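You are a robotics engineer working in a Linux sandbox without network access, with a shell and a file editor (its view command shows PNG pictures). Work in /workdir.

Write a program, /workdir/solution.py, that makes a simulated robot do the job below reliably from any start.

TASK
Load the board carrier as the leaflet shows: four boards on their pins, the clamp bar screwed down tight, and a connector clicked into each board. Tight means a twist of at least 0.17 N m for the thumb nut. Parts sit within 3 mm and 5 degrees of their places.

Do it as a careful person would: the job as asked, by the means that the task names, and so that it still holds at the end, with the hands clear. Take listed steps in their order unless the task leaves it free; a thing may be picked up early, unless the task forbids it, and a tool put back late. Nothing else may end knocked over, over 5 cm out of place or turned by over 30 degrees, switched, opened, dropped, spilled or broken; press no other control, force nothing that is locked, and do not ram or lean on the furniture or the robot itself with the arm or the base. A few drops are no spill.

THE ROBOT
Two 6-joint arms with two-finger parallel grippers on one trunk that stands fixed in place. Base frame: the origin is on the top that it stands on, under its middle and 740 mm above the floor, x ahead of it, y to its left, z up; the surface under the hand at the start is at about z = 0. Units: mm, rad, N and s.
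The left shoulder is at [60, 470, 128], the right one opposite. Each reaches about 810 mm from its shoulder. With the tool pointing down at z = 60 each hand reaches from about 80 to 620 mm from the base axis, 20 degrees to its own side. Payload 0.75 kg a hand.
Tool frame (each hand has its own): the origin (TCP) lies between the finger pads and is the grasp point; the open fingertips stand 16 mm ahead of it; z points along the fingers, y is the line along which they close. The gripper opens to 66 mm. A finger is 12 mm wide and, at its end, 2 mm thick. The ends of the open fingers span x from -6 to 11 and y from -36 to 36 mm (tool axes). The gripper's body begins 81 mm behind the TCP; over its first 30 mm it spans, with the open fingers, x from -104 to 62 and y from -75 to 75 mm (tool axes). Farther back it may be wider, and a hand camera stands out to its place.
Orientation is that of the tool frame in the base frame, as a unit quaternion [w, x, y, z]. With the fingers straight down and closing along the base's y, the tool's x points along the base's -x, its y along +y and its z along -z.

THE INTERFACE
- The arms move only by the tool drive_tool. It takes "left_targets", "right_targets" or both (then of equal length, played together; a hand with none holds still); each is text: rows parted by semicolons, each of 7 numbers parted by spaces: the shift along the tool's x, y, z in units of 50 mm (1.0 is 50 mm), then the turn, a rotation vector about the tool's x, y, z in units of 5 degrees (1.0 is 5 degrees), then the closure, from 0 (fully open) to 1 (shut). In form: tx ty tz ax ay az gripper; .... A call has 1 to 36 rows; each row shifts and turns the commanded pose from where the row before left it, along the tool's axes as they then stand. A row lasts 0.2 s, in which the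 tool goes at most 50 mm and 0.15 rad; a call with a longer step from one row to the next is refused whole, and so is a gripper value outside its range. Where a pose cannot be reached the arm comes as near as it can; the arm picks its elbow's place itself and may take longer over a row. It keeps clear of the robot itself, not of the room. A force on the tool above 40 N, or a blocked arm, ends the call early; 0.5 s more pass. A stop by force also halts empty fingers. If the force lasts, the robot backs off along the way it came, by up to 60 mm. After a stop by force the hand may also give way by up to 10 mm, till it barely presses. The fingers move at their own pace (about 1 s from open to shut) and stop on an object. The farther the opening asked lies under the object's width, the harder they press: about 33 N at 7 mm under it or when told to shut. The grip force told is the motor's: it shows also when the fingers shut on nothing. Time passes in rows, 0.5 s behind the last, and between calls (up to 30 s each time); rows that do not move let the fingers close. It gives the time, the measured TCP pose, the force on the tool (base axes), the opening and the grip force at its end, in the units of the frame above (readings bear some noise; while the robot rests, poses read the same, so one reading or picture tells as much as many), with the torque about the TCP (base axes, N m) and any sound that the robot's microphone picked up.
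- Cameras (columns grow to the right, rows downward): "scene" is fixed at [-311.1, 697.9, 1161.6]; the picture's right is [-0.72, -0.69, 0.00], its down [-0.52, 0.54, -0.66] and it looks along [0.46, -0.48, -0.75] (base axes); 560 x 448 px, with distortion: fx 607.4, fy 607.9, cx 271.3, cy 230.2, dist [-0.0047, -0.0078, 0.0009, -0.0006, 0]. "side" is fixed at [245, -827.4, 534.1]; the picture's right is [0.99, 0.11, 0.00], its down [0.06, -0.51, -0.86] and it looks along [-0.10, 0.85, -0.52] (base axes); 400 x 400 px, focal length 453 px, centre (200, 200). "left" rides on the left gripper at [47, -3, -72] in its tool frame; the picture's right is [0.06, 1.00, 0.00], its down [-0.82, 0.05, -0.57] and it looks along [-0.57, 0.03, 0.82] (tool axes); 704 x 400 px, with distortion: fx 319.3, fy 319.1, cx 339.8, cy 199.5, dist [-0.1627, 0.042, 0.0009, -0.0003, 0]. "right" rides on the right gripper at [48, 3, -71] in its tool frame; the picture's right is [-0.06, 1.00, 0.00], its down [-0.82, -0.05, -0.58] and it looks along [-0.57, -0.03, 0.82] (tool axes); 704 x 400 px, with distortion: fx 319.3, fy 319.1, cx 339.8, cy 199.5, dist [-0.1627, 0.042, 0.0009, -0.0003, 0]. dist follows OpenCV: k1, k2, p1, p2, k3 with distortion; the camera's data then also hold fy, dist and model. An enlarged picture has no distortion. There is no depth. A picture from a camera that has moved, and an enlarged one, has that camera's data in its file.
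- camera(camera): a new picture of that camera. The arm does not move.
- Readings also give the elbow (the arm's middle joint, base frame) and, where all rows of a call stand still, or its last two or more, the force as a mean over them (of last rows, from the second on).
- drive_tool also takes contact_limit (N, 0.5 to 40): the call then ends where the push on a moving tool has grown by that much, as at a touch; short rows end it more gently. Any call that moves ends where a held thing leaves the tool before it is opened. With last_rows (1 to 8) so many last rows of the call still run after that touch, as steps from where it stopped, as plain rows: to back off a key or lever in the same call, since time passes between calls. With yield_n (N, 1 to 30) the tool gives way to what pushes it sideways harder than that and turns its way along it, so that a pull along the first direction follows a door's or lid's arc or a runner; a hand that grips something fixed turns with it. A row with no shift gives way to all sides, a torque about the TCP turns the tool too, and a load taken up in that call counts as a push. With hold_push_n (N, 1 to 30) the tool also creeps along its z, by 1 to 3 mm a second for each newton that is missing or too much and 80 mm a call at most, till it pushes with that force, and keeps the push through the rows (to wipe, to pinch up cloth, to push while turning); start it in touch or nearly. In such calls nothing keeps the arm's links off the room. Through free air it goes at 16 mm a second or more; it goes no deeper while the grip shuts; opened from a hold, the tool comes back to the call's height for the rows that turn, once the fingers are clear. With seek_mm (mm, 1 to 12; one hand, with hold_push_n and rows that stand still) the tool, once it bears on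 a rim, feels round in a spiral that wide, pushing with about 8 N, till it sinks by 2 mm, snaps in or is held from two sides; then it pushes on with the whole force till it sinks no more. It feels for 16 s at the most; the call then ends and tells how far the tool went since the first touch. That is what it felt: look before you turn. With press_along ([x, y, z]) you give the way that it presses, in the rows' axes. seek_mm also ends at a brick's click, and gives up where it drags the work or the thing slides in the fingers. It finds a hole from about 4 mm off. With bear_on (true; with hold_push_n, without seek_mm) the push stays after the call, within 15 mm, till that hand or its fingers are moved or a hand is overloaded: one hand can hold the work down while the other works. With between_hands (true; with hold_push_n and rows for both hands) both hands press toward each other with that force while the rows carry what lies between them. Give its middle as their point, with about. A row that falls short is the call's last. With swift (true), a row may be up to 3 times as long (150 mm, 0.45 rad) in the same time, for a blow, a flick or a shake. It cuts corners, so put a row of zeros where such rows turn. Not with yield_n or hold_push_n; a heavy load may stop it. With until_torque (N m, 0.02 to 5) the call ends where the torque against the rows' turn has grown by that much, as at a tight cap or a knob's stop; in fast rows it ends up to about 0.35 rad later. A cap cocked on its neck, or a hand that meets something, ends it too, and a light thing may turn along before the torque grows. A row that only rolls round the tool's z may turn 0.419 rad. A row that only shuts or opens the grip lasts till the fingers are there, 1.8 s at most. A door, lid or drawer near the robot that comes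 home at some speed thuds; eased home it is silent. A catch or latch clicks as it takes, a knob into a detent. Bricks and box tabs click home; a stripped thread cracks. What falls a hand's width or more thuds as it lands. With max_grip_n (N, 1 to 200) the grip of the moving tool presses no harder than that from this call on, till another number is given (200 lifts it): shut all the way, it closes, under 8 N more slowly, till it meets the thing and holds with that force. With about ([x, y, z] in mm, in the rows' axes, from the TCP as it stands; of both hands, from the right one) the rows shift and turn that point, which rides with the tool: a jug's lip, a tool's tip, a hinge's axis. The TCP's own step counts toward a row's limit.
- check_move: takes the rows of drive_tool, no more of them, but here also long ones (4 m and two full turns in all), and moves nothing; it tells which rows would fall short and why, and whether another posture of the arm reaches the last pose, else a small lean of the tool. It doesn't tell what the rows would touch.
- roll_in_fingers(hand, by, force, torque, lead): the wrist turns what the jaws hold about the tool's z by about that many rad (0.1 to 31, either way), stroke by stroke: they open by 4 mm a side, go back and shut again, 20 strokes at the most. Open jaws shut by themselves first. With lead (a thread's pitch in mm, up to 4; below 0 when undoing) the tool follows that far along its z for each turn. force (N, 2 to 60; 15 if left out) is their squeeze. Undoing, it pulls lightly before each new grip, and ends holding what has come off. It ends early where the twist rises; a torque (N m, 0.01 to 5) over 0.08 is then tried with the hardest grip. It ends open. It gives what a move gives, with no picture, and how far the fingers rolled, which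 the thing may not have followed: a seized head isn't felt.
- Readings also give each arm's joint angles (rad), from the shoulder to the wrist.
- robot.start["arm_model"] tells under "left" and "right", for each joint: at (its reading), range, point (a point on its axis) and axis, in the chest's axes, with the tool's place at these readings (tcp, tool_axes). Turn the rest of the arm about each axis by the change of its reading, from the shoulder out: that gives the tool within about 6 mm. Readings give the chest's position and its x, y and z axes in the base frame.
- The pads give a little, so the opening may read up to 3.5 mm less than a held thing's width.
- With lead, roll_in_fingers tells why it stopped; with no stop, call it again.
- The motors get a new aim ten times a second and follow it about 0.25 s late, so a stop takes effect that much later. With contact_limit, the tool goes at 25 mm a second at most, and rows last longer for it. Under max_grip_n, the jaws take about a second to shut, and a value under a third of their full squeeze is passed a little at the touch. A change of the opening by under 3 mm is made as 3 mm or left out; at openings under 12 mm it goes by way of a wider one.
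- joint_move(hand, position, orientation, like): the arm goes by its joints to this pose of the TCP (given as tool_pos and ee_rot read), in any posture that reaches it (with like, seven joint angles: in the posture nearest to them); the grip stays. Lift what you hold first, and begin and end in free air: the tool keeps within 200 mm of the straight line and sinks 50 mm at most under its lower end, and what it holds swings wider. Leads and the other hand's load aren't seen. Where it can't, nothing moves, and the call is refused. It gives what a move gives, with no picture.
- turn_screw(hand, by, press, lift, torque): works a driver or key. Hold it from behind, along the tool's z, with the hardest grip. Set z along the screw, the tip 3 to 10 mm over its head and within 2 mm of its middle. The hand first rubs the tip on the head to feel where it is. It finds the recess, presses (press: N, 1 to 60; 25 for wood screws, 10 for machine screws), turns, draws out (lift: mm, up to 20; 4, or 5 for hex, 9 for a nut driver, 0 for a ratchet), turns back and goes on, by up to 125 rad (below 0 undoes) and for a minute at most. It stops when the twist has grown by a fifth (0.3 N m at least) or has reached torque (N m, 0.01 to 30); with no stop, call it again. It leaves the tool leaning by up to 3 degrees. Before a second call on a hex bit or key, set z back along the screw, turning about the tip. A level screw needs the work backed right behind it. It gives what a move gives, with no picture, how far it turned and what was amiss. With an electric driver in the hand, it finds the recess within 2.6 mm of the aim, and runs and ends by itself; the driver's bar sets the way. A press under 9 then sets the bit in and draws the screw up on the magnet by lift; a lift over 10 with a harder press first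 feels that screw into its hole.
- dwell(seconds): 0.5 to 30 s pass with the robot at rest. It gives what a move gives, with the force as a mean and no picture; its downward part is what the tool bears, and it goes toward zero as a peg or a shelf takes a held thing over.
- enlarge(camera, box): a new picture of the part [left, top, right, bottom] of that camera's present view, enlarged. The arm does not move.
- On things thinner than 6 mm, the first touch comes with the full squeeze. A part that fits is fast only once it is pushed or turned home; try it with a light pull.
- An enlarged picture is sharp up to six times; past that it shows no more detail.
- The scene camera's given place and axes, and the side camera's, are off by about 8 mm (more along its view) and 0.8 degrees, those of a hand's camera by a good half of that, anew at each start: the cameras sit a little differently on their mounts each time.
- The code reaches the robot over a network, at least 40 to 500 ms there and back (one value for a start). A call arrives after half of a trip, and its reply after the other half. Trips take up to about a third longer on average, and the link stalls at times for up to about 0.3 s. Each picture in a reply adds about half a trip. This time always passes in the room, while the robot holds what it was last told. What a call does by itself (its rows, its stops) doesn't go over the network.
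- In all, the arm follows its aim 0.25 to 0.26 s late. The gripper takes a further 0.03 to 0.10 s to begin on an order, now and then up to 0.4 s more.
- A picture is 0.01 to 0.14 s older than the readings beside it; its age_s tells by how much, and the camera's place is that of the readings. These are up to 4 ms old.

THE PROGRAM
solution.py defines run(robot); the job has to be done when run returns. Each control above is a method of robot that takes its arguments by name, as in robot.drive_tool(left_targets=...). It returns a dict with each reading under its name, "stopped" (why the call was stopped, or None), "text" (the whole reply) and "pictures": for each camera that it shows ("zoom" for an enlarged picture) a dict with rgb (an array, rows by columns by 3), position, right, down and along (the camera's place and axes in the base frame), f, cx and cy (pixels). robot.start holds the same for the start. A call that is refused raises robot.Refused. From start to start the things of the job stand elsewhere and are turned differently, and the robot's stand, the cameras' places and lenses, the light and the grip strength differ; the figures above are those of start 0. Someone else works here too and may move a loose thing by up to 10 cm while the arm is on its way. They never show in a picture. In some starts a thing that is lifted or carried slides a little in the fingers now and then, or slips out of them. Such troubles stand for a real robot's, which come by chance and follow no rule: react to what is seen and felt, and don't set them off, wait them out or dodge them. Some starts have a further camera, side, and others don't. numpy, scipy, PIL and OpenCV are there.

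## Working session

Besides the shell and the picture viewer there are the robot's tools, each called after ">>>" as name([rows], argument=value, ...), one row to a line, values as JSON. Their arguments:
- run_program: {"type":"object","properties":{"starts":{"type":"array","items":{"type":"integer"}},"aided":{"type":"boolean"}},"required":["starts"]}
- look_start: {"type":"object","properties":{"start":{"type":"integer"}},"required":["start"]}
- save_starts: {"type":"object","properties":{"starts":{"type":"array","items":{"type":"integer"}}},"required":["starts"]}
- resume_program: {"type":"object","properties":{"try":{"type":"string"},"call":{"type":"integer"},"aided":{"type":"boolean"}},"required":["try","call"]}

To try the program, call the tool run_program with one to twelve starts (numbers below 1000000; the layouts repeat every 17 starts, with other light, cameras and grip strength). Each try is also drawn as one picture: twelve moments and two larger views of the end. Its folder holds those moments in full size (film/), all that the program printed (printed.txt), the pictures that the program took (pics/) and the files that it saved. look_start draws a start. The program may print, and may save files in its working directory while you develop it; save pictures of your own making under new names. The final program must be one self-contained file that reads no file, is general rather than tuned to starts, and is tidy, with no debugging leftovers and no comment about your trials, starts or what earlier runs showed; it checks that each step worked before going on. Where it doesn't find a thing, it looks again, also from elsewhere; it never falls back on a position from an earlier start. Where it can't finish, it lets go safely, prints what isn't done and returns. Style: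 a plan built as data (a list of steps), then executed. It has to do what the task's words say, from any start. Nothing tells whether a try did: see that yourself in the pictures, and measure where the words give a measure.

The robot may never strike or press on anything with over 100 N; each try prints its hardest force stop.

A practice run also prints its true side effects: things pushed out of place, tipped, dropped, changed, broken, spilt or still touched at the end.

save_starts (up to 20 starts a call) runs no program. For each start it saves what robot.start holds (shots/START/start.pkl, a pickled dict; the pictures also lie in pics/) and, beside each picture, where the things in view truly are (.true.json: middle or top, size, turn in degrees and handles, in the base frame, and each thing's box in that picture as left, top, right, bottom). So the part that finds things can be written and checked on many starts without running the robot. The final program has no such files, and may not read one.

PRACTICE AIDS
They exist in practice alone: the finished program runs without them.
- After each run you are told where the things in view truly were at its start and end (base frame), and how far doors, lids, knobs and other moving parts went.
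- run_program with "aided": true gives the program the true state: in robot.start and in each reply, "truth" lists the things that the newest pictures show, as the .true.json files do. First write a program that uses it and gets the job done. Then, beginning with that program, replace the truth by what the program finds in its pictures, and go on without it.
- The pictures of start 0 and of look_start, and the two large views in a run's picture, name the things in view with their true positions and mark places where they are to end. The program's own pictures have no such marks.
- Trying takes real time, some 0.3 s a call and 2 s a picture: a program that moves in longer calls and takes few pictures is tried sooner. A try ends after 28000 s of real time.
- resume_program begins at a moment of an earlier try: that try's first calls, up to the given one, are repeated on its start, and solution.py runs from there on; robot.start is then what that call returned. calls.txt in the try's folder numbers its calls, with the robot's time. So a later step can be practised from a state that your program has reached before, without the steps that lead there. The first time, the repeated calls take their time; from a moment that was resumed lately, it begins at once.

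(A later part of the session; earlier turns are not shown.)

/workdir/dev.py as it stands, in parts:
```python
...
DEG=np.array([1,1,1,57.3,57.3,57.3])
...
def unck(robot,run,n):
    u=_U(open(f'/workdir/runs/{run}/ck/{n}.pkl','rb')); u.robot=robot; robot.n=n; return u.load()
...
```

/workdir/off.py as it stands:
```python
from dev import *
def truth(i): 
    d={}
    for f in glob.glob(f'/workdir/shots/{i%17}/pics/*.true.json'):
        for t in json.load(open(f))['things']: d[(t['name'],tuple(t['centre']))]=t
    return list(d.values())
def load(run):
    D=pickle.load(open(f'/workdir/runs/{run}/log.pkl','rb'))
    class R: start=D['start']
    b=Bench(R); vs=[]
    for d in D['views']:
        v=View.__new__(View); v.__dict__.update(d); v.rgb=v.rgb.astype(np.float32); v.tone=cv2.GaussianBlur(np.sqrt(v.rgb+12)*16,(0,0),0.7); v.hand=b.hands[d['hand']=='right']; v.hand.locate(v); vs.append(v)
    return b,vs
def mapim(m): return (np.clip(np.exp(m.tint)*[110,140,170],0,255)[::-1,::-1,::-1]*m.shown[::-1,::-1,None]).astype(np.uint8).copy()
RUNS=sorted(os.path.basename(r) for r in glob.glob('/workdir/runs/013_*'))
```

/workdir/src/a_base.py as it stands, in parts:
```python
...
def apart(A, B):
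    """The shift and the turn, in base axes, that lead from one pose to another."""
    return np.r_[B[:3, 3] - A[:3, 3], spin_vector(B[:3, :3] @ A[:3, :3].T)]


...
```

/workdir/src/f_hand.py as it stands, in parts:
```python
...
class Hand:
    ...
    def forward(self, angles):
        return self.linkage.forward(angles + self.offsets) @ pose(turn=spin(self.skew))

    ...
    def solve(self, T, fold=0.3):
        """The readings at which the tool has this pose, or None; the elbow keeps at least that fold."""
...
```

```bash
cd /workdir; grep -v 'see_' runs/018_start22/log.txt | cut -c1-230
```

```text
missing [] 134.65350818634033
CK 74 found
== board left 54 0 74
CK 104 over
      lined t 216.5 [ 0.17 -0.07  7.65  1.36 -0.05 -0.41] F [-2.1, 4.0, 1.1] M [0.17, -0.02, -0.02] open 52.9
   [107] drive_tool {'hold_push_n': 2, 'press_along': [0.043744446580731074, 0.03440857748702445, 0.9984500353992007]} stopped=None {'t': 217.5, "left joints allow a turn about the tool's z of": [2.967, -2.967]}
      pressed t 217.5 [ 0.71 -1.55  6.06  1.04 -0.14 -0.4 ] F [0.3, -1.4, 1.8] M [0.14, 0.03, 0.0] open 52.9
   [108] drive_tool {'hold_push_n': 2, 'press_along': [0.029458562661076906, 0.0354068992060918, 0.9989387091181084]} stopped=None {'t': 224.6, "left joints allow a turn about the tool's z of": [2.967, -2.967]}
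      spiral 2.5 t 224.6 [ 0.06 -0.79  0.3   1.33  0.05 -0.39] F [0.0, -1.7, 11.1] M [0.26, 0.15, 0.06] open 52.9
      looked t 224.6 [-0.05 -0.88  0.68 -0.39 -0.25 -0.41] F [0.0, -1.7, 11.1] M [0.26, 0.15, 0.06] open 52.9
   seated [ 0.33 -0.18  0.38 -0.21 -0.12 -0.26] [{'name': 'sensor board', 'centre': [206.0, -54.0, 37.0], 'size': [44.0, 54.0, 11.0], 'yaw': 107.0, 'tilt': 0, 'foot_top_z': [32.0, 43.0]}]
CK 113 put
== board left 44 0 113
CK 141 over
      lined t 288.1 [-1.1   2.25  6.81  0.19  0.34 -0.23] F [0.5, -1.8, 0.8] M [0.12, -0.04, 0.02] open 42.8
   [144] drive_tool {'hold_push_n': 2, 'press_along': [0.07646584261094973, -0.06860580974528152, 0.9947091121443451]} stopped=None {'t': 289.1, "left joints allow a turn about the tool's z of": [1.396, -4.538]}
      pressed t 289.1 [-1.    2.44  5.66  0.12  0.31 -0.21] F [0.5, -2.4, 1.5] M [0.13, -0.01, -0.05] open 42.8
   [145] drive_tool {'hold_push_n': 2, 'press_along': [0.07391390008811986, -0.05117684857467059, 0.9959506340897266]} stopped=None {'t': 296.2, "left joints allow a turn about the tool's z of": [1.396, -4.538]}
      spiral 2.5 t 296.2 [-0.68  2.24  5.45 -0.13  0.23 -0.45] F [0.7, -0.6, 5.1] M [0.17, -0.01, -0.06] open 42.8
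   [146] drive_tool {'hold_push_n': 2, 'press_along': [0.07365548696911432, -0.05603718130573902, 0.9957081417517133]} stopped=None {'t': 303.3, "left joints allow a turn about the tool's z of": [1.396, -4.538]}
      spiral 4.5 t 303.3 [-0.81  1.02  5.38 -0.35  0.37 -0.62] F [1.6, -4.7, 9.1] M [0.3, 0.14, -0.08] open 42.8
      looked t 303.3 [-1.02  0.99  5.56 -0.39 -0.   -0.63] F [1.6, -4.7, 9.1] M [0.3, 0.14, -0.08] open 42.8
CK 158 over
      lined t 346.3 [-0.06  0.15  8.15  0.71 -1.12  0.22] F [0.4, -3.5, 0.7] M [0.12, 0.07, -0.02] open 42.8
   [175] drive_tool {'hold_push_n': 2, 'press_along': [0.07580049223359668, -0.059711449011397265, 0.9953335261278522]} stopped=None {'t': 347.4, "left joints allow a turn about the tool's z of": [1.396, -4.538]}
      pressed t 347.4 [-0.24  0.35  6.44  0.6  -1.15  0.22] F [1.3, -3.0, 1.0] M [0.12, 0.06, -0.01] open 42.8
   [176] drive_tool {'hold_push_n': 2, 'press_along': [0.07491854825632797, -0.03895468753063079, 0.9964284938953496]} stopped=None {'t': 354.4, "left joints allow a turn about the tool's z of": [1.396, -4.538]}
      spiral 2.5 t 354.4 [ 0.43 -0.24  0.38  0.22 -1.3   0.19] F [0.9, -1.2, 4.8] M [0.09, 0.01, 0.03] open 42.8
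      looked t 354.4 [-1.06 -0.47  0.52 -0.16  0.33 -0.21] F [0.9, -1.2, 4.8] M [0.09, 0.01, 0.03] open 42.8
   seated [ 0.44  0.02 -0.05 -0.13  0.6  -0.06] [{'name': 'sensor board', 'centre': [189.0, 3.0, 37.0], 'size': [44.0, 54.0, 11.0], 'yaw': 107.0, 'tilt': 0, 'foot_top_z': [32.0, 43.0]}]
CK 181 put
== board left 44 0 181
CK 216 over
      lined t 444.2 [-1.81 -0.96  6.89  0.43 -0.14 -0.3 ] F [0.6, -3.1, 0.5] M [0.14, 0.06, -0.01] open 42.8
   [229] drive_tool {'hold_push_n': 2, 'press_along': [0.03329051433017407, -0.05813153160072004, 0.9977537104362911]} stopped=None {'t': 445.3, "left joints allow a turn about the tool's z of": [1.396, -4.538]}
      pressed t 445.3 [-1.78 -1.31  6.43  0.25 -0.18 -0.31] F [0.0, -1.8, 1.1] M [0.17, 0.04, 0.0] open 42.8
   [230] drive_tool {'hold_push_n': 2, 'press_along': [0.03262838473314211, -0.04668978503866161, 0.9983764082162347]} stopped=None {'t': 452.3, "left joints allow a turn about the tool's z of": [1.396, -4.538]}
      spiral 2.5 t 452.3 [-1.88 -0.94  4.81  0.27 -0.26 -0.4 ] F [0.4, -0.1, 4.5] M [0.13, -0.05, 0.04] open 42.8
   [231] drive_tool {'hold_push_n': 2, 'press_along': [0.03104765732134056, -0.04690459485336086, 0.9984167476342225]} stopped=None {'t': 459.4, "left joints allow a turn about the tool's z of": [1.396, -4.538]}
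      spiral 4.5 t 459.4 [-1.03 -0.68  0.37  0.44 -0.22 -0.06] F [0.3, 1.3, 8.9] M [0.04, 0.02, 0.03] open 42.8
      looked t 459.4 [-1.05 -0.83  0.33  0.08  0.62  0.07] F [0.3, 1.3, 8.9] M [0.04, 0.02, 0.03] open 42.8
   seated [-0.33  0.39  0.05 -0.2   0.5  -0.04] [{'name': 'sensor board', 'centre': [171.0, 61.0, 37.0], 'size': [44.0, 54.0, 11.0], 'yaw': 107.0, 'tilt': 0, 'foot_top_z': [32.0, 43.0]}]
CK 236 put
== board left 54 0 236
CK 268 over
      lined t 530.5 [ 2.69 -1.4   7.36  1.35 -0.13 -0.4 ] F [-1.8, 3.6, -0.9] M [-0.09, -0.05, -0.02] open 52.9
   [272] drive_tool {'hold_push_n': 2, 'press_along': [0.038829318874112714, 0.03717955779724955, 0.9985539366893371]} stopped=None {'t': 531.6, "left joints allow a turn about the tool's z of": [2.967, -2.967]}
      pressed t 531.6 [ 2.89 -1.47  6.16  1.53 -0.1  -0.38] F [-1.1, 3.6, 1.6] M [0.09, 0.0, -0.02] open 52.9
   [273] drive_tool {'hold_push_n': 2, 'press_along': [0.020816555275621876, 0.036562261959643114, 0.9991145439972593]} stopped=None {'t': 538.6, "left joints allow a turn about the tool's z of": [2.967, -2.967]}
      spiral 2.5 t 538.6 [ 3.57 -4.46  5.21  1.09 -0.21 -0.51] F [0.4, -0.7, 5.5] M [0.12, -0.09, -0.04] open 52.9
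   [274] drive_tool {'hold_push_n': 2, 'press_along': [0.028747012620356116, 0.036927776658197645, 0.9989043740901765]} stopped=None {'t': 545.7, "left joints allow a turn about the tool's z of": [2.967, -2.967]}
      spiral 4.5 t 545.7 [ 3.79 -6.    4.51  1.01 -0.13 -0.66] F [1.0, -3.0, 6.4] M [0.08, -0.12, -0.03] open 52.9
      looked t 545.7 [ 3.75 -6.13  5.15 -1.53 -1.01 -0.67] F [1.0, -3.0, 6.4] M [0.08, -0.12, -0.03] open 52.9
CK 290 over
      lined t 571.9 [ 0.46  0.38  7.81  0.53 -0.52 -0.59] F [0.1, -0.1, 2.0] M [0.12, 0.03, -0.02] open 52.9
   [293] drive_tool {'hold_push_n': 2, 'press_along': [0.0009711715614491427, 0.038323354531182276, 0.999264918489224]} stopped=None {'t': 573.0, "left joints allow a turn about the tool's z of": [2.967, -2.967]}
      pressed t 573.0 [ 1.45  1.06  6.45  0.51 -0.5  -0.62] F [0.3, 0.0, 2.6] M [0.16, 0.02, -0.01] open 52.9
   [294] drive_tool {'hold_push_n': 2, 'press_along': [-0.0045774859406729025, 0.037405702764535344, 0.9992896777327154]} stopped=None {'t': 580.0, "left joints allow a turn about the tool's z of": [2.967, -2.967]}
      spiral 2.5 t 580.0 [ 1.83  1.67  5.3   0.7  -0.44 -0.72] F [0.1, 0.5, 2.9] M [0.07, -0.05, 0.01] open 52.9
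   [295] drive_tool {'hold_push_n': 2, 'press_along': [-0.007904872619763106, 0.03705531253581344, 0.9992819506034014]} stopped=None {'t': 587.1, "left joints allow a turn about the tool's z of": [2.967, -2.967]}
      spiral 4.5 t 587.1 [ 2.05  0.73  5.15  0.74 -0.42 -0.84] F [0.2, -1.0, 8.8] M [0.19, -0.02, -0.03] open 52.9
      looked t 587.1 [ 2.4   0.7   5.17  0.52 -0.54 -0.76] F [0.2, -1.0, 8.8] M [0.19, -0.02, -0.03] open 52.9
CK 309 over
      lined t 617.3 [-0.38 -0.16  7.71  0.08  0.16 -0.33] F [-0.3, 0.9, 1.0] M [0.02, -0.05, -0.01] open 52.9
   [313] drive_tool {'hold_push_n': 2, 'press_along': [0.0030560558688935893, 0.05063755407342267, 0.9987124203893666]} stopped=None {'t': 618.4, "left joints allow a turn about the tool's z of": [2.967, -2.967]}
      pressed t 618.4 [-0.29 -0.37  7.53  0.01  0.14 -0.33] F [0.3, 1.2, 0.7] M [0.18, 0.04, 0.0] open 52.9
   [314] drive_tool {'hold_push_n': 2, 'press_along': [-0.006218454973429775, 0.049913992062841514, 0.998734160932775]} stopped=None {'t': 625.4, "left joints allow a turn about the tool's z of": [2.967, -2.967]}
      spiral 2.5 t 625.4 [-0.08  0.06  0.5   0.17  0.11 -0.16] F [0.6, -1.2, 5.8] M [0.08, -0.06, -0.03] open 52.9
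      looked t 625.4 [ 0.   -0.03  0.4  -0.21 -0.19 -0.21] F [0.6, -1.2, 5.8] M [0.08, -0.06, -0.03] open 52.9
   seated [ 0.18  0.45  0.4  -0.28 -0.19  0.03] [{'name': 'sensor board', 'centre': [154.0, 118.0, 37.0], 'size': [44.0, 54.0, 11.0], 'yaw': 107.0, 'tilt': 0, 'foot_top_z': [32.0, 43.0]}]
CK 319 put
== bar left 16 0 319
CK 366 over
      lined t 734.4 [-0.14 -0.11 20.1  -1.51 -0.39  0.22] F [2.7, -8.0, 4.7] M [0.0, 0.03, -0.01] open 15.3
   [380] drive_tool {'hold_push_n': 2, 'press_along': [0.09323873220814484, 0.04191702278046428, 0.9947610275927783]} stopped=None {'t': 735.5, "left joints allow a turn about the tool's z of": [3.142, -2.967]}
      pressed t 735.5 [-0.23  0.03 20.26 -1.52 -0.39  0.22] F [1.8, -7.0, 3.9] M [0.01, 0.0, 0.0] open 15.3
   [381] drive_tool {'hold_push_n': 2, 'press_along': [0.08155805669719095, 0.04179063739761666, 0.9957920596257427]} stopped=None {'t': 742.5, "left joints allow a turn about the tool's z of": [3.142, -2.967]}
      spiral 2.5 t 742.5 [-1.86  2.01 20.31 -1.45 -0.36  0.37] F [0.3, -1.6, 0.6] M [0.12, 0.02, -0.01] open 15.3
   [382] drive_tool {'hold_push_n': 2, 'press_along': [0.07995253024721206, 0.042201901086623736, 0.9959049113503476]} stopped=None {'t': 749.5, "left joints allow a turn about the tool's z of": [3.142, -2.967]}
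      spiral 4.5 t 749.5 [-2.26  0.68 20.08 -1.47 -0.38 -0.3 ] F [0.9, -2.4, 10.7] M [0.36, 0.08, 0.01] open 15.3
      looked t 749.5 [-2.42  0.62 19.75 -0.69 -0.56 -0.31] F [0.9, -2.4, 10.7] M [0.36, 0.08, 0.01] open 15.3
CK 394 over
      lined t 770.0 [-0.56 -0.21 21.59 -1.96 -0.61 -0.08] F [0.0, -0.3, 2.4] M [0.32, 0.05, -0.02] open 15.3
   [398] drive_tool {'hold_push_n': 2, 'press_along': [0.09760018436703673, 0.05192226552533756, 0.9938703549026082]} stopped=None {'t': 771.0, "left joints allow a turn about the tool's z of": [2.967, -2.967]}
      pressed t 771.0 [-0.45 -0.43 21.09 -2.06 -0.63 -0.07] F [1.2, -0.5, 2.4] M [0.33, 0.02, -0.07] open 15.3
   [399] drive_tool {'hold_push_n': 2, 'press_along': [0.08551987440427193, 0.04922560469282853, 0.9951196867334614]} stopped=None {'t': 778.1, "left joints allow a turn about the tool's z of": [2.967, -2.967]}
      spiral 2.5 t 778.1 [ 0.13 -0.55 19.84 -2.   -0.61 -0.22] F [0.3, -1.2, 1.4] M [0.06, -0.02, -0.06] open 15.3
   [400] drive_tool {'hold_push_n': 2, 'press_along': [0.08449445415477003, 0.04903812396001317, 0.9952165340344632]} stopped=None {'t': 785.1, "left joints allow a turn about the tool's z of": [2.967, -2.967]}
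      spiral 4.5 t 785.1 [ 0.24 -1.53 19.45 -1.99 -0.52 -0.44] F [1.2, -3.1, 8.0] M [0.36, 0.09, -0.08] open 15.3
      looked t 785.1 [ 0.43 -1.23 19.53 -0.78 -0.1  -0.44] F [1.2, -3.1, 8.0] M [0.36, 0.09, -0.08] open 15.3
CK 420 over
      lined t 825.2 [-0.21 -0.28 21.08 -1.9  -0.74  0.02] F [1.2, -1.6, 1.7] M [0.32, 0.08, 0.03] open 15.3
   [424] drive_tool {'hold_push_n': 2, 'press_along': [0.10238968200395292, 0.05120171217182615, 0.9934257585193785]} stopped=None {'t': 826.3, "left joints allow a turn about the tool's z of": [2.967, -2.967]}
      pressed t 826.3 [-0.18 -0.43 20.66 -1.89 -0.73  0.02] F [-0.2, -1.0, 2.4] M [0.29, 0.08, 0.02] open 15.3
   [425] drive_tool {'hold_push_n': 2, 'press_along': [0.08892388603994751, 0.047973524484024505, 0.9948824470459489]} stopped=None {'t': 833.3, "left joints allow a turn about the tool's z of": [2.967, -2.967]}
      spiral 2.5 t 833.3 [ 1.02  0.05 19.62 -1.87 -0.72 -0.09] F [0.8, -1.0, 6.2] M [0.25, 0.1, -0.04] open 15.3
   [426] drive_tool {'hold_push_n': 2, 'press_along': [0.08860878025916712, 0.0478144710580689, 0.9949182179548325]} stopped=None {'t': 840.4, "left joints allow a turn about the tool's z of": [2.967, -2.967]}
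      spiral 4.5 t 840.4 [ 2.29 -0.85 19.36 -1.79 -0.71 -0.25] F [1.5, -3.0, 7.4] M [0.32, 0.11, -0.05] open 15.3
      looked t 840.4 [ 2.38 -0.32 19.14 -0.78 -0.61 -0.26] F [1.5, -3.0, 7.4] M [0.32, 0.11, -0.05] open 15.3
CK 440 over
      lined t 891.6 [-0.26  0.31 21.36 -0.55 -0.16 -0.38] F [1.0, -2.9, 1.4] M [0.12, 0.05, -0.01] open 15.3
   [456] drive_tool {'hold_push_n': 2, 'press_along': [0.09805786668949361, 0.05659278838375587, 0.993570284923647]} stopped=None {'t': 892.7, "left joints allow a turn about the tool's z of": [2.967, -2.967]}
      pressed t 892.7 [-0.22  0.42 19.96 -0.67 -0.19 -0.37] F [1.6, -2.4, -0.2] M [0.21, 0.04, -0.04] open 15.3
   [457] drive_tool {'hold_push_n': 2, 'press_along': [0.07887924389775636, 0.05310810295261962, 0.9954685300314078]} stopped=None {'t': 899.7, "left joints allow a turn about the tool's z of": [2.967, -2.967]}
      spiral 2.5 t 899.7 [-0.68  0.94  1.52 -0.89 -0.25 -0.44] F [2.0, -0.3, 1.4] M [0.15, 0.02, -0.01] open 15.3
      looked t 899.7 [-0.74  2.5   0.76 -0.64 -0.43 -0.36] F [2.0, -0.3, 1.4] M [0.15, 0.02, -0.01] open 15.3
   seated [-1.15  2.65  1.83 -0.11 -0.03 -0.23] [{'name': 'clamp bar', 'centre': [169.0, 28.0, 47.0], 'size': [290.0, 16.0, 10.0], 'yaw': 107.0, 'tilt': 0, 'foot_top_z': [43.0, 52.0]}]
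CK 462 put
822.0707867145538
```

```bash
cd /workdir; grep -v 'see_' runs/018_start18/log.txt | cut -c1-230; tail -30 runs/018_start18/log.txt | grep see_
```

```text
missing [] 135.8133728504181
CK 75 found
== board left 54 24 75
CK 106 over
      lined t 210.4 [-0.33  0.21  8.36  1.45 -0.55 -0.07] F [0.9, -1.1, 1.1] M [0.12, 0.03, -0.04] open 52.9
   [111] drive_tool {'hold_push_n': 2, 'press_along': [-0.3813616187264079, -0.026247812794099393, 0.9240532279505873]} stopped=None {'t': 211.4, "left joints allow a turn about the tool's z of": [5.411, -0.524]}
      pressed t 211.4 [ 0.22 -0.49  7.65  1.25 -0.57  0.  ] F [0.2, 0.9, 1.0] M [0.05, -0.02, 0.0] open 52.9
   [112] drive_tool {'hold_push_n': 2, 'press_along': [-0.36841574365339663, -0.03090124927340366, 0.929147433199736]} stopped=None {'t': 218.5, "left joints allow a turn about the tool's z of": [5.411, -0.524]}
      spiral 2.5 t 218.5 [ 0.19 -0.05  0.4   1.63 -0.21 -0.19] F [0.1, 2.3, 8.9] M [0.04, -0.09, -0.01] open 52.9
      looked t 218.5 [-0.08  0.12  0.34  1.35 -0.14 -0.22] F [0.1, 2.3, 8.9] M [0.04, -0.09, -0.01] open 52.9
   seated [ 0.22 -0.44  0.47  0.16 -0.33 -0.22] [{'name': 'sensor board', 'centre': [297.0, -93.0, 37.0], 'size': [44.0, 54.0, 11.0], 'yaw': -93.0, 'tilt': 0, 'foot_top_z': [32.0, 43.0]}]
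CK 117 put
== board left 44 0 117
CK 147 over
      lined t 307.3 [-0.34 -1.46  6.52  1.03  0.55 -0.12] F [2.7, -6.3, 0.4] M [0.09, 0.05, -0.01] open 42.8
   [165] drive_tool {'hold_push_n': 2, 'press_along': [-0.033981438771399086, -0.03791130084258294, 0.9987031566423773]} stopped=None {'t': 308.3, "left joints allow a turn about the tool's z of": [4.014, -1.92]}
      pressed t 308.3 [-0.38 -0.58  3.2   1.12  0.58 -0.08] F [3.8, -6.6, 1.2] M [0.09, 0.12, 0.02] open 42.8
   [166] drive_tool {'hold_push_n': 2, 'press_along': [-0.0453238399861373, -0.05904585689772885, 0.9972258201190559]} stopped=None {'t': 315.4, "left joints allow a turn about the tool's z of": [4.014, -1.92]}
      spiral 2.5 t 315.4 [ 0.22 -0.83 -0.64  0.87  0.38 -0.12] F [3.2, -4.4, 10.1] M [0.35, 0.18, 0.0] open 42.8
      looked t 315.4 [ 0.25 -0.49 -0.04  0.14 -0.72 -0.01] F [3.2, -4.4, 10.1] M [0.35, 0.18, 0.0] open 42.8
   seated [-0.05 -0.39  0.41 -0.03 -0.34 -0.09] [{'name': 'sensor board', 'centre': [300.0, -33.0, 37.0], 'size': [44.0, 54.0, 11.0], 'yaw': -93.0, 'tilt': 0, 'foot_top_z': [32.0, 43.0]}]
CK 171 put
== board left 44 0 171
CK 193 over
      lined t 370.2 [ 1.89 -0.08  7.38  0.69  1.01 -0.36] F [2.0, -1.7, 1.7] M [0.1, 0.05, 0.0] open 42.8
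   [197] drive_tool {'hold_push_n': 2, 'press_along': [-0.03547108927690572, -0.028934579096259586, 0.9989517465613802]} stopped=None {'t': 371.3, "left joints allow a turn about the tool's z of": [4.014, -1.92]}
      pressed t 371.3 [ 1.94 -0.03  5.78  0.6   0.96 -0.35] F [0.6, -2.8, 0.4] M [0.15, 0.06, -0.04] open 42.8
   [198] drive_tool {'hold_push_n': 2, 'press_along': [-0.04604924896871347, -0.04386341631358026, 0.9979756847632705]} stopped=None {'t': 378.4, "left joints allow a turn about the tool's z of": [4.014, -1.92]}
      spiral 2.5 t 378.4 [ 2.78 -0.76  5.27  0.31  0.82 -0.4 ] F [1.3, -3.0, 5.8] M [0.03, 0.02, 0.01] open 42.8
   [199] drive_tool {'hold_push_n': 2, 'press_along': [-0.043445767173575595, -0.038873508637816925, 0.9982992114796468]} stopped=None {'t': 385.5, "left joints allow a turn about the tool's z of": [4.014, -1.92]}
      spiral 4.5 t 385.5 [ 3.37 -1.86  5.12  0.27  0.8  -0.57] F [1.8, -2.6, 7.8] M [0.0, 0.02, -0.02] open 42.8
      looked t 385.5 [ 3.33 -2.    5.55  0.28  0.65 -0.56] F [1.8, -2.6, 7.8] M [0.0, 0.02, -0.02] open 42.8
CK 212 over
      lined t 410.2 [-0.55  0.02  7.66 -1.45 -0.27  0.08] F [-0.5, 2.8, 0.6] M [0.06, 0.11, 0.02] open 42.8
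   [215] drive_tool {'hold_push_n': 2, 'press_along': [-0.008094378836324906, 8.840529023944824e-05, 0.9999672360711418]} stopped=None {'t': 411.3, "left joints allow a turn about the tool's z of": [4.014, -1.92]}
      pressed t 411.3 [-0.21 -0.72  6.61 -1.59 -0.34  0.07] F [-0.2, -0.1, 1.4] M [0.1, 0.09, -0.01] open 42.8
   [216] drive_tool {'hold_push_n': 2, 'press_along': [-0.015530928950074869, -0.012573427525403072, 0.999800329648981]} stopped=None {'t': 418.4, "left joints allow a turn about the tool's z of": [4.014, -1.92]}
      spiral 2.5 t 418.4 [ 0.09 -0.33  0.88 -1.45 -0.39  0.04] F [0.9, -0.4, 5.2] M [0.17, 0.07, 0.04] open 42.8
      looked t 418.4 [ 0.1  -0.25  1.07 -1.3   0.38  0.1 ] F [0.9, -0.4, 5.2] M [0.17, 0.07, 0.04] open 42.8
   seated [-0.14 -0.09  1.02 -0.22  0.43  1.01] [{'name': 'sensor board', 'centre': [303.0, 27.0, 37.0], 'size': [44.0, 54.0, 11.0], 'yaw': -92.0, 'tilt': 0, 'foot_top_z': [32.0, 43.0]}]
CK 221 put
== board left 54 0 221
CK 243 over
      lined t 480.4 [-1.7   1.64  7.24  1.63 -0.16 -0.06] F [-2.2, 3.4, 0.0] M [-0.14, -0.04, 0.01] open 52.9
   [254] drive_tool {'hold_push_n': 2, 'press_along': [-0.04574867262527169, 0.01088920790417542, 0.9988936300248615]} stopped=None {'t': 481.5, "left joints allow a turn about the tool's z of": [2.443, -3.665]}
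      pressed t 481.5 [-1.6   1.49  7.23  1.6  -0.18 -0.06] F [0.3, -0.1, 1.5] M [0.09, 0.06, 0.05] open 52.9
   [255] drive_tool {'hold_push_n': 2, 'press_along': [-0.06132520225859733, 0.02071343457457483, 0.9979028876579459]} stopped=None {'t': 488.6, "left joints allow a turn about the tool's z of": [2.443, -3.665]}
      spiral 2.5 t 488.6 [-0.67 -0.26  0.02  1.38 -0.3  -0.09] F [0.0, 0.5, 6.0] M [0.02, 0.22, -0.03] open 52.9
      looked t 488.6 [-0.65 -0.48 -0.06 -0.03 -0.15 -0.02] F [0.0, 0.5, 6.0] M [0.02, 0.22, -0.03] open 52.9
   seated [-0.39  0.22  0.35 -0.23 -0.    0.08] [{'name': 'sensor board', 'centre': [306.0, 87.0, 37.0], 'size': [44.0, 54.0, 11.0], 'yaw': -93.0, 'tilt': 0, 'foot_top_z': [32.0, 43.0]}]
CK 260 put
== bar right 16 0 260
CK 295 over
      lined t 570.6 [ 0.06  0.4  20.37  0.6  -0.61  3.34] F [0.8, 2.8, 1.3] M [-0.1, 0.05, 0.0] open 15.3
   [300] drive_tool {'hold_push_n': 2, 'press_along': [0.036688020121588755, 0.06672724983612147, 0.9970965165463499]} stopped=None {'t': 571.6, "right joints allow a turn about the tool's z of": [3.491, -2.443]}
      pressed t 571.6 [-0.26  0.16 18.85  0.58 -0.59  3.35] F [0.0, -0.4, 0.0] M [-0.1, 0.02, 0.01] open 15.3
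   [301] drive_tool {'hold_push_n': 2, 'press_along': [0.017704830093344146, 0.05974914752742563, 0.9980564003908354]} stopped=None {'t': 578.7, "right joints allow a turn about the tool's z of": [3.491, -2.443]}
      spiral 2.5 t 578.7 [ 0.19 -0.68 18.36  0.66 -0.63  3.27] F [-2.5, -5.2, -0.6] M [0.26, -0.06, -0.01] open 15.3
   [302] drive_tool {'hold_push_n': 2, 'press_along': [0.019027697341577755, 0.06023352422911711, 0.9980029405231319]} stopped=None {'t': 585.8, "right joints allow a turn about the tool's z of": [3.491, -2.443]}
      spiral 4.5 t 585.8 [ 0.47 -0.94  9.03  0.47 -0.54  3.53] F [-0.4, -1.2, 0.1] M [-0.03, 0.04, 0.02] open 15.1
      looked t 585.8 [ 0.94 -1.79 13.44  0.65 -0.45  4.61] F [-0.4, -1.2, 0.1] M [-0.03, 0.04, 0.02] open 15.1
CK 317 over
      lined t 616.1 [-0.5   0.08 20.77 -0.97 -0.98 -1.16] F [0.3, -0.4, 1.2] M [0.06, 0.03, 0.02] open 15.1
   [320] drive_tool {'hold_push_n': 2, 'press_along': [0.04842485556610607, 0.07315590258130213, 0.9961441900050999]} stopped=None {'t': 617.2, "right joints allow a turn about the tool's z of": [3.316, -2.618]}
      pressed t 617.2 [-0.38  0.38 20.19 -0.9  -1.02 -1.15] F [0.6, 1.3, 7.2] M [-0.17, 0.13, 0.0] open 15.1
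   [321] drive_tool {'hold_push_n': 2, 'press_along': [0.0341311795934853, 0.06816396116588136, 0.9970901348312162]} stopped=None {'t': 624.3, "right joints allow a turn about the tool's z of": [3.316, -2.618]}
      spiral 2.5 t 624.3 [-0.85 -1.16 20.83 -1.15 -0.9  -1.18] F [-3.4, -5.3, -1.2] M [0.16, -0.02, 0.01] open 15.1
   [322] drive_tool {'hold_push_n': 2, 'press_along': [0.02961578957984082, 0.0665592286460813, 0.9973428568399141]} stopped=None {'t': 631.3, "right joints allow a turn about the tool's z of": [3.316, -2.618]}
      spiral 4.5 t 631.3 [ 0.98 -2.12 20.78 -1.28 -0.98 -1.05] F [-2.1, -5.3, -0.8] M [0.15, -0.08, 0.03] open 15.1
      looked t 631.3 [ 1.   -2.76 20.54  0.29 -1.43 -1.2 ] F [-2.1, -5.3, -0.8] M [0.15, -0.08, 0.03] open 15.1
CK 336 over
      lined t 655.9 [-0.01 -0.34 20.9   1.61 -0.49 -0.2 ] F [1.8, 0.8, 2.5] M [-0.25, 0.09, -0.01] open 15.1
   [340] drive_tool {'hold_push_n': 2, 'press_along': [0.04402804349008972, 0.05423552267768806, 0.9975570356958608]} stopped=None {'t': 656.9, "right joints allow a turn about the tool's z of": [3.316, -2.618]}
      pressed t 656.9 [ 0.08 -0.25 20.59  1.63 -0.5  -0.2 ] F [1.8, 0.6, 2.2] M [-0.25, 0.08, 0.03] open 15.1
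   [341] drive_tool {'hold_push_n': 2, 'press_along': [0.02744167011682591, 0.04934329613687896, 0.9984048246415617]} stopped=None {'t': 664.0, "right joints allow a turn about the tool's z of": [3.316, -2.618]}
      spiral 2.5 t 664.0 [-0.24 -0.35 19.97  1.66 -0.51 -0.24] F [-2.1, -5.6, -0.9] M [0.22, -0.04, -0.03] open 15.1
   [342] drive_tool {'hold_push_n': 2, 'press_along': [0.028075402898657488, 0.04940838719703636, 0.9983839857623248]} stopped=None {'t': 671.0, "right joints allow a turn about the tool's z of": [3.316, -2.618]}
      spiral 4.5 t 671.0 [ 0.41 -0.65 20.    1.54 -0.46  0.09] F [-3.3, -4.8, 0.4] M [0.11, -0.03, 0.03] open 15.1
      looked t 671.0 [ 0.49 -1.31 20.4   0.4  -0.54  0.27] F [-3.3, -4.8, 0.4] M [0.11, -0.03, 0.03] open 15.1
CK 354 over
      lined t 688.8 [-0.25 -0.33 21.46  1.9  -0.26 -0.15] F [0.6, 3.2, 1.7] M [-0.21, 0.04, 0.0] open 15.1
   [357] drive_tool {'hold_push_n': 2, 'press_along': [0.04295477843522886, 0.04550424689423263, 0.9980402048635962]} stopped=None {'t': 689.9, "right joints allow a turn about the tool's z of": [3.316, -2.618]}
      pressed t 689.9 [-0.35 -0.24 19.91  1.96 -0.28 -0.14] F [1.5, 3.6, 0.6] M [-0.24, 0.08, 0.02] open 15.1
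   [358] drive_tool {'hold_push_n': 2, 'press_along': [0.023473717263562874, 0.04242799192153464, 0.9988237332479322]} stopped=None {'t': 696.9, "right joints allow a turn about the tool's z of": [3.316, -2.618]}
      spiral 2.5 t 696.9 [-0.26 -1.   20.25  2.1  -0.27 -0.13] F [-1.4, -2.6, -0.2] M [0.18, -0.06, 0.0] open 15.1
   [359] drive_tool {'hold_push_n': 2, 'press_along': [0.025960403381432847, 0.04198637986489851, 0.998780857526872]} stopped=None {'t': 704.0, "right joints allow a turn about the tool's z of": [3.316, -2.618]}
      spiral 4.5 t 704.0 [ 1.2  -1.34 19.98  2.   -0.19 -0.01] F [0.3, 0.0, 1.7] M [0.05, 0.06, 0.04] open 15.3
      looked t 704.0 [ 1.18 -1.83 20.1   0.48 -0.09 -0.31] F [0.3, 0.0, 1.7] M [0.05, 0.06, 0.04] open 15.3
   seated [-2.11 -2.18  8.99 -0.36  0.01 -0.51] [{'name': 'clamp bar', 'centre': [312.0, -3.0, 56.0], 'size': [290.0, 16.0, 10.0], 'yaw': 86.0, 'tilt': 5, 'foot_top_z': [40.0, 72.0]}]
CK 367 put
673.1714215278625
 57 see_resti r carri f=0.56 L=362 at [304.6  -1.8  -0.9] yaw -93.5 tilt 0.6 d [ 0.  -0.4  0.  -0.  -0.   0.1] 0.1s
 58 see_held r bar f=0.88 L=291 at [315.9  -2.4  61.8] yaw 86.7 tilt 0.7 d [ 0.  -0.4  0.2 -1.1 -0.1  0.1] 0.1s
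 59 see_resti r carri f=0.56 L=342 at [304.6  -1.5  -1.1] yaw -93.5 tilt 0.6 d [-0.1  0.3 -0.2  0.   0.  -0. ] 0.1s
 60 see_held r bar f=0.84 L=294 at [315.2  -1.4  67.3] yaw 86.4 tilt 1.1 d [-0.   0.1  0.1  1.7 -0.1 -0.2] 0.1s
 61 see_resti r carri f=0.56 L=354 at [304.6  -1.7  -1. ] yaw -93.5 tilt 0.6 d [ 0.1 -0.2  0.2  0.   0.   0. ] 0.1s
 62 see_held r bar f=0.89 L=293 at [316.9  -2.7  61.8] yaw 86.2 tilt 0.3 d [ 0.  -0.2  0.1 -1.5  0.1 -0.3] 0.1s
 63 see_resti r carri f=0.56 L=344 at [304.7  -1.4  -1. ] yaw -93.5 tilt 0.6 d [ 0.1  0.3 -0.  -0.  -0.  -0. ] 0.1s
 64 see_resti r carri f=0.56 L=703 at [305.   -2.7  -0.9] yaw -93.6 tilt 0.5 d [ 0.3 -1.3  0.   0.1 -0.  -0.1] 0.1s
 65 see_resti r bar f=0.85 L=335 at [314.8  -5.3  50.8] yaw 85.8 tilt 0.8 d [-2.1 -2.2  9.  -0.4  0.  -0.5] 0.0s
```

```bash
cd /workdir; grep -A7 '== bar' runs/018_start18/log.txt | cut -c1-150;  grep -A7 '== bar' runs/018_start22/log.txt | cut -c1-150; cat > /tmp/a.py <<'E'
import sys; sys.path.insert(0,'/workdir')
from off import *
class R: pass
for run in ('018_start18','018_start22'):
  for n in sorted(int(os.path.basename(f)[:-4]) for f in glob.glob(f'runs/{run}/ck/*.pkl')):
    s=unck(R(),run,n)
    if len(s)>1:
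        h=s[3].hand; qc=h.linkage.solve(h.aim); print(run,n,s[1].kind.name,h.name,h.aim_known,((qc-h.angles)*1000).round(0),(apart(h.linkage.forward(h.angles),h.aim)*DEG).round(1),h.reply[h.name+'_wrist_force'],h.angles.round(2))
for i in range(17):
    print(i,[(t['name'][:7],t['centre'][:2],t['yaw']) for t in truth(i) if t['name'] in('board carrier','clamp bar')])
E
python /tmp/a.py
```

```text
== bar right 16 0 260
 44 see_resti r bar f=0.97 L=319 at [430.7 -50.5  12.7] yaw 89.9 tilt 0.0 d [-0.5  0.8  0.7  0.  -0.  -0.1] 0.1s
 45 see_resti r bar f=0.97 L=314 at [430.6 -50.7  12.2] yaw 89.9 tilt 0.0 d [-0.1 -0.1 -0.5  0.  -0.   0. ] 0.1s
 46 see_held r bar f=0.83 L=296 at [319.6 -10.2  63.4] yaw 83.4 tilt 3.1 d [ 0.3 -0.8 -1.4 -0.1  0.3 -0.7] 0.1s
 47 see_resti r carri f=0.55 L=475 at [304.7  -4.1   0.8] yaw -93.5 tilt 0.6 d [-0.3 -1.7  0.4 -0.3 -0.1  0.1] 0.1s
 48 see_held r bar f=0.78 L=292 at [315.5  -3.7  69. ] yaw 89.8 tilt 1.1 d [-0.1 -0.1  0.  -1.3 -0.1 -0.3] 0.1s
 49 see_resti r carri f=0.57 L=347 at [304.6  -2.7   0.8] yaw -93.5 tilt 1.0 d [-0.   1.3 -0.  -0.4  0.1 -0. ] 0.1s
CK 295 over
== bar left 16 0 319
 52 see_resti l bar f=0.94 L=326 at [436.1  66.8  10.3] yaw 92.2 tilt 0.1 d [ 2.4 -2.2 -1.7 -0.1 -0.  -0.1] 0.1s
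 53 see_resti l bar f=0.94 L=314 at [436.1  67.2  10.2] yaw 92.2 tilt 0.2 d [-0.1  0.4 -0.2 -0.1  0.   0. ] 0.1s
 54 see_held l bar f=0.80 L=297 at [174.5  37.5  66.2] yaw -70.3 tilt 2.2 d [ 0.3 -0.2 -0.5 -0.   0.2  0.2] 0.1s
 55 see_resti l carri f=0.60 L=440 at [181.2  33.4  -0.6] yaw 107.8 tilt 0.5 d [ 0.6 -1.9 -0.6  0.3  0.1  0. ] 0.1s
 56 see_held l bar f=0.89 L=296 at [169.9  29.6  67. ] yaw -72.0 tilt 1.1 d [ 0.1 -0.3  0.2  0.3  0.   0.1] 0.1s
 57 see_resti l carri f=0.67 L=351 at [181.5  32.1  -0.7] yaw 107.9 tilt 0.7 d [ 0.3 -1.3 -0.2  0.3  0.1  0. ] 0.1s
CK 366 over
018_start18 106 board left True [ -1. -10. -18.   4.   6.   1.] [ 1.7 -3.6 12.1 -1.2 -0.4  0.1] [2.5, -3.4, 0.3] [1.09 0.77 1.01 0.25 1.08 2.51]
018_start18 147 board left True [  1. -11.  -9.  -1.   4.  -2.] [ 0.3 -2.   8.4 -0.8 -0.4 -0.2] [1.7, -2.8, 2.4] [1.12 0.85 0.81 0.01 1.56 1.07]
018_start18 193 board left True [  3.  -5. -20.   1.   2.   2.] [ 1.3 -5.4  8.1 -1.1 -0.6 -0. ] [-3.4, 6.7, 0.5] [1.07 0.62 1.23 0.01 1.36 1.  ]
018_start18 212 board left True [  1. -15.   6.   0.  -9.   0.] [ 0.2 -1.2  6.  -0.9 -0.5 -0. ] [1.1, -2.5, 0.4] [1.07 0.58 1.29 0.01 1.29 1.02]
018_start18 243 board left True [ 5. -5. -3. -0. -4.  5.] [-0.7 -3.1  3.2 -0.6 -0.4 -0. ] [0.8, -0.7, 1.7] [ 0.99  0.46  1.5  -0.02  1.23 -0.63]
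018_start18 295 bar right True [ -1. -17.  -7.   3.  -6.  -0.] [ 1.4  3.1 11.2  1.6 -0.6 -0.1] [1.1, 2.8, 0.7] [ 1.1   0.66  1.06 -0.05  1.39 -0.49]
018_start18 317 bar right True [ -0. -13.   2.   1.  -9.   3.] [ 0.7  1.7  6.5  1.  -0.5 -0.2] [1.7, 1.9, 1.9] [ 1.1   0.66  1.08 -0.05  1.35 -0.38]
018_start18 336 bar right True [  1. -13.  -5.   1.  -0.  -0.] [ 0.3  1.9  8.3  0.9 -0.4  0.1] [-0.3, 3.1, 0.7] [ 1.09  0.67  1.06 -0.03  1.37 -0.41]
018_start18 354 bar right True [ -3. -16.  -1.   5.  -5.  -2.] [ 1.6  1.3  8.8  1.2 -0.3 -0.1] [1.0, 3.3, 0.4] [ 1.09  0.67  1.04 -0.03  1.39 -0.41]
018_start22 104 board left True [ -2. -11.  -3.  -2.  -5.   7.] [ 2.2 -1.9  6.9 -1.  -0.4  0.5] [-1.7, 6.9, 0.1] [1.3  0.74 0.98 0.04 1.39 0.03]
018_start22 141 board left True [-0. -5. -2.  2. -9. -1.] [ 0.6 -2.5  3.1 -0.9 -0.2  0. ] [-0.7, 0.4, 1.9] [ 1.27  0.5   1.42  0.08  1.17 -1.58]
018_start22 158 board left True [-2. -7. -3.  1. -3.  1.] [ 1.1 -1.6  4.2 -0.7 -0.2  0.2] [-0.5, -0.1, 1.2] [ 1.27  0.5   1.41  0.08  1.18 -1.58]
018_start22 216 board left True [-2. -5. -2.  0. -3. -7.] [ 1.1 -1.3  2.8 -0.6 -0.2 -0.3] [0.2, 1.0, 2.1] [ 1.29  0.32  1.71  0.04  1.06 -1.54]
018_start22 268 board left True [-3. -1. -3. -1. -6. -1.] [ 1.7 -1.8  1.1 -0.5 -0.2  0.1] [-0.9, -1.0, 2.4] [1.32 0.16 1.96 0.04 1.   0.05]
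018_start22 290 board left True [-3. -8. -1.  0. -3. -2.] [ 1.5 -1.4  3.5 -0.7 -0.2  0.1] [0.2, -1.3, 0.9] [1.32 0.18 1.92 0.04 1.05 0.05]
018_start22 309 board left True [  2. -13.   2.  -0.  -7.   7.] [-0.4 -1.5  4.2 -0.9 -0.3  0.3] [1.5, -2.7, 0.5] [1.31 0.19 1.92 0.06 1.05 0.04]
018_start22 366 bar left True [  0. -12.  -1.  -1.  -2.   2.] [ 0.5 -1.2  5.7 -0.8 -0.3  0.1] [0.6, -1.7, 0.6] [1.34 0.36 1.55 0.04 1.15 0.07]
018_start22 394 bar left True [ -1. -11.  -2.   3.  -1.  -3.] [ 0.2 -1.2  5.7 -0.8 -0.  -0.1] [0.5, -1.9, 1.3] [1.33 0.36 1.55 0.05 1.14 0.06]
018_start22 420 bar left True [ -4. -10. -12.   2.  -1.  -2.] [ 2.2 -3.5  8.  -1.2 -0.2  0.2] [0.7, -2.9, 0.7] [1.33 0.36 1.55 0.04 1.14 0.07]
018_start22 440 bar left True [ 6. -9.  1. -1. -8.  5.] [-2.  -2.2  3.8 -0.9 -0.3 -0. ] [0.4, -1.0, 1.0] [1.33 0.36 1.55 0.05 1.14 0.06]
0 [('board c', [252.0, -47.0], -91.0), ('clamp b', [355.0, -33.0], -90.0)]
1 [('board c', [302.0, -3.0], -93.0), ('clamp b', [429.0, -47.0], -89.0)]
2 [('board c', [323.0, -3.0], -88.0), ('clamp b', [420.0, -20.0], -90.0)]
3 [('board c', [245.0, -33.0], 79.0), ('clamp b', [423.0, -2.0], -90.0)]
4 [('board c', [249.0, 14.0], -98.0), ('clamp b', [365.0, 2.0], -88.0)]
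5 [('board c', [180.0, 32.0], 107.0), ('clamp b', [435.0, 60.0], -89.0)]
6 [('board c', [188.0, -33.0], 107.0), ('clamp b', [348.0, -94.0], -75.0)]
7 [('board c', [217.0, 47.0], -126.0), ('clamp b', [414.0, 93.0], -87.0)]
8 [('board c', [145.0, -199.0], 105.0), ('clamp b', [332.0, -223.0], -110.0)]
9 [('board c', [180.0, -194.0], 156.0), ('clamp b', [427.0, -117.0], -106.0)]
10 [('board c', [281.0, -25.0], -90.0), ('clamp b', [414.0, -37.0], -85.0)]
11 [('board c', [296.0, -1.0], -93.0), ('clamp b', [394.0, -36.0], -91.0)]
12 [('board c', [243.0, -18.0], -89.0), ('clamp b', [395.0, 5.0], -93.0)]
13 [('board c', [290.0, -24.0], 77.0), ('clamp b', [438.0, 27.0], -93.0)]
14 [('board c', [256.0, -47.0], -90.0), ('clamp b', [350.0, 7.0], -88.0)]
15 [('board c', [207.0, -26.0], 135.0), ('clamp b', [405.0, 57.0], -96.0)]
16 [('board c', [214.0, -145.0], -103.0), ('clamp b', [362.0, -135.0], -83.0)]
```

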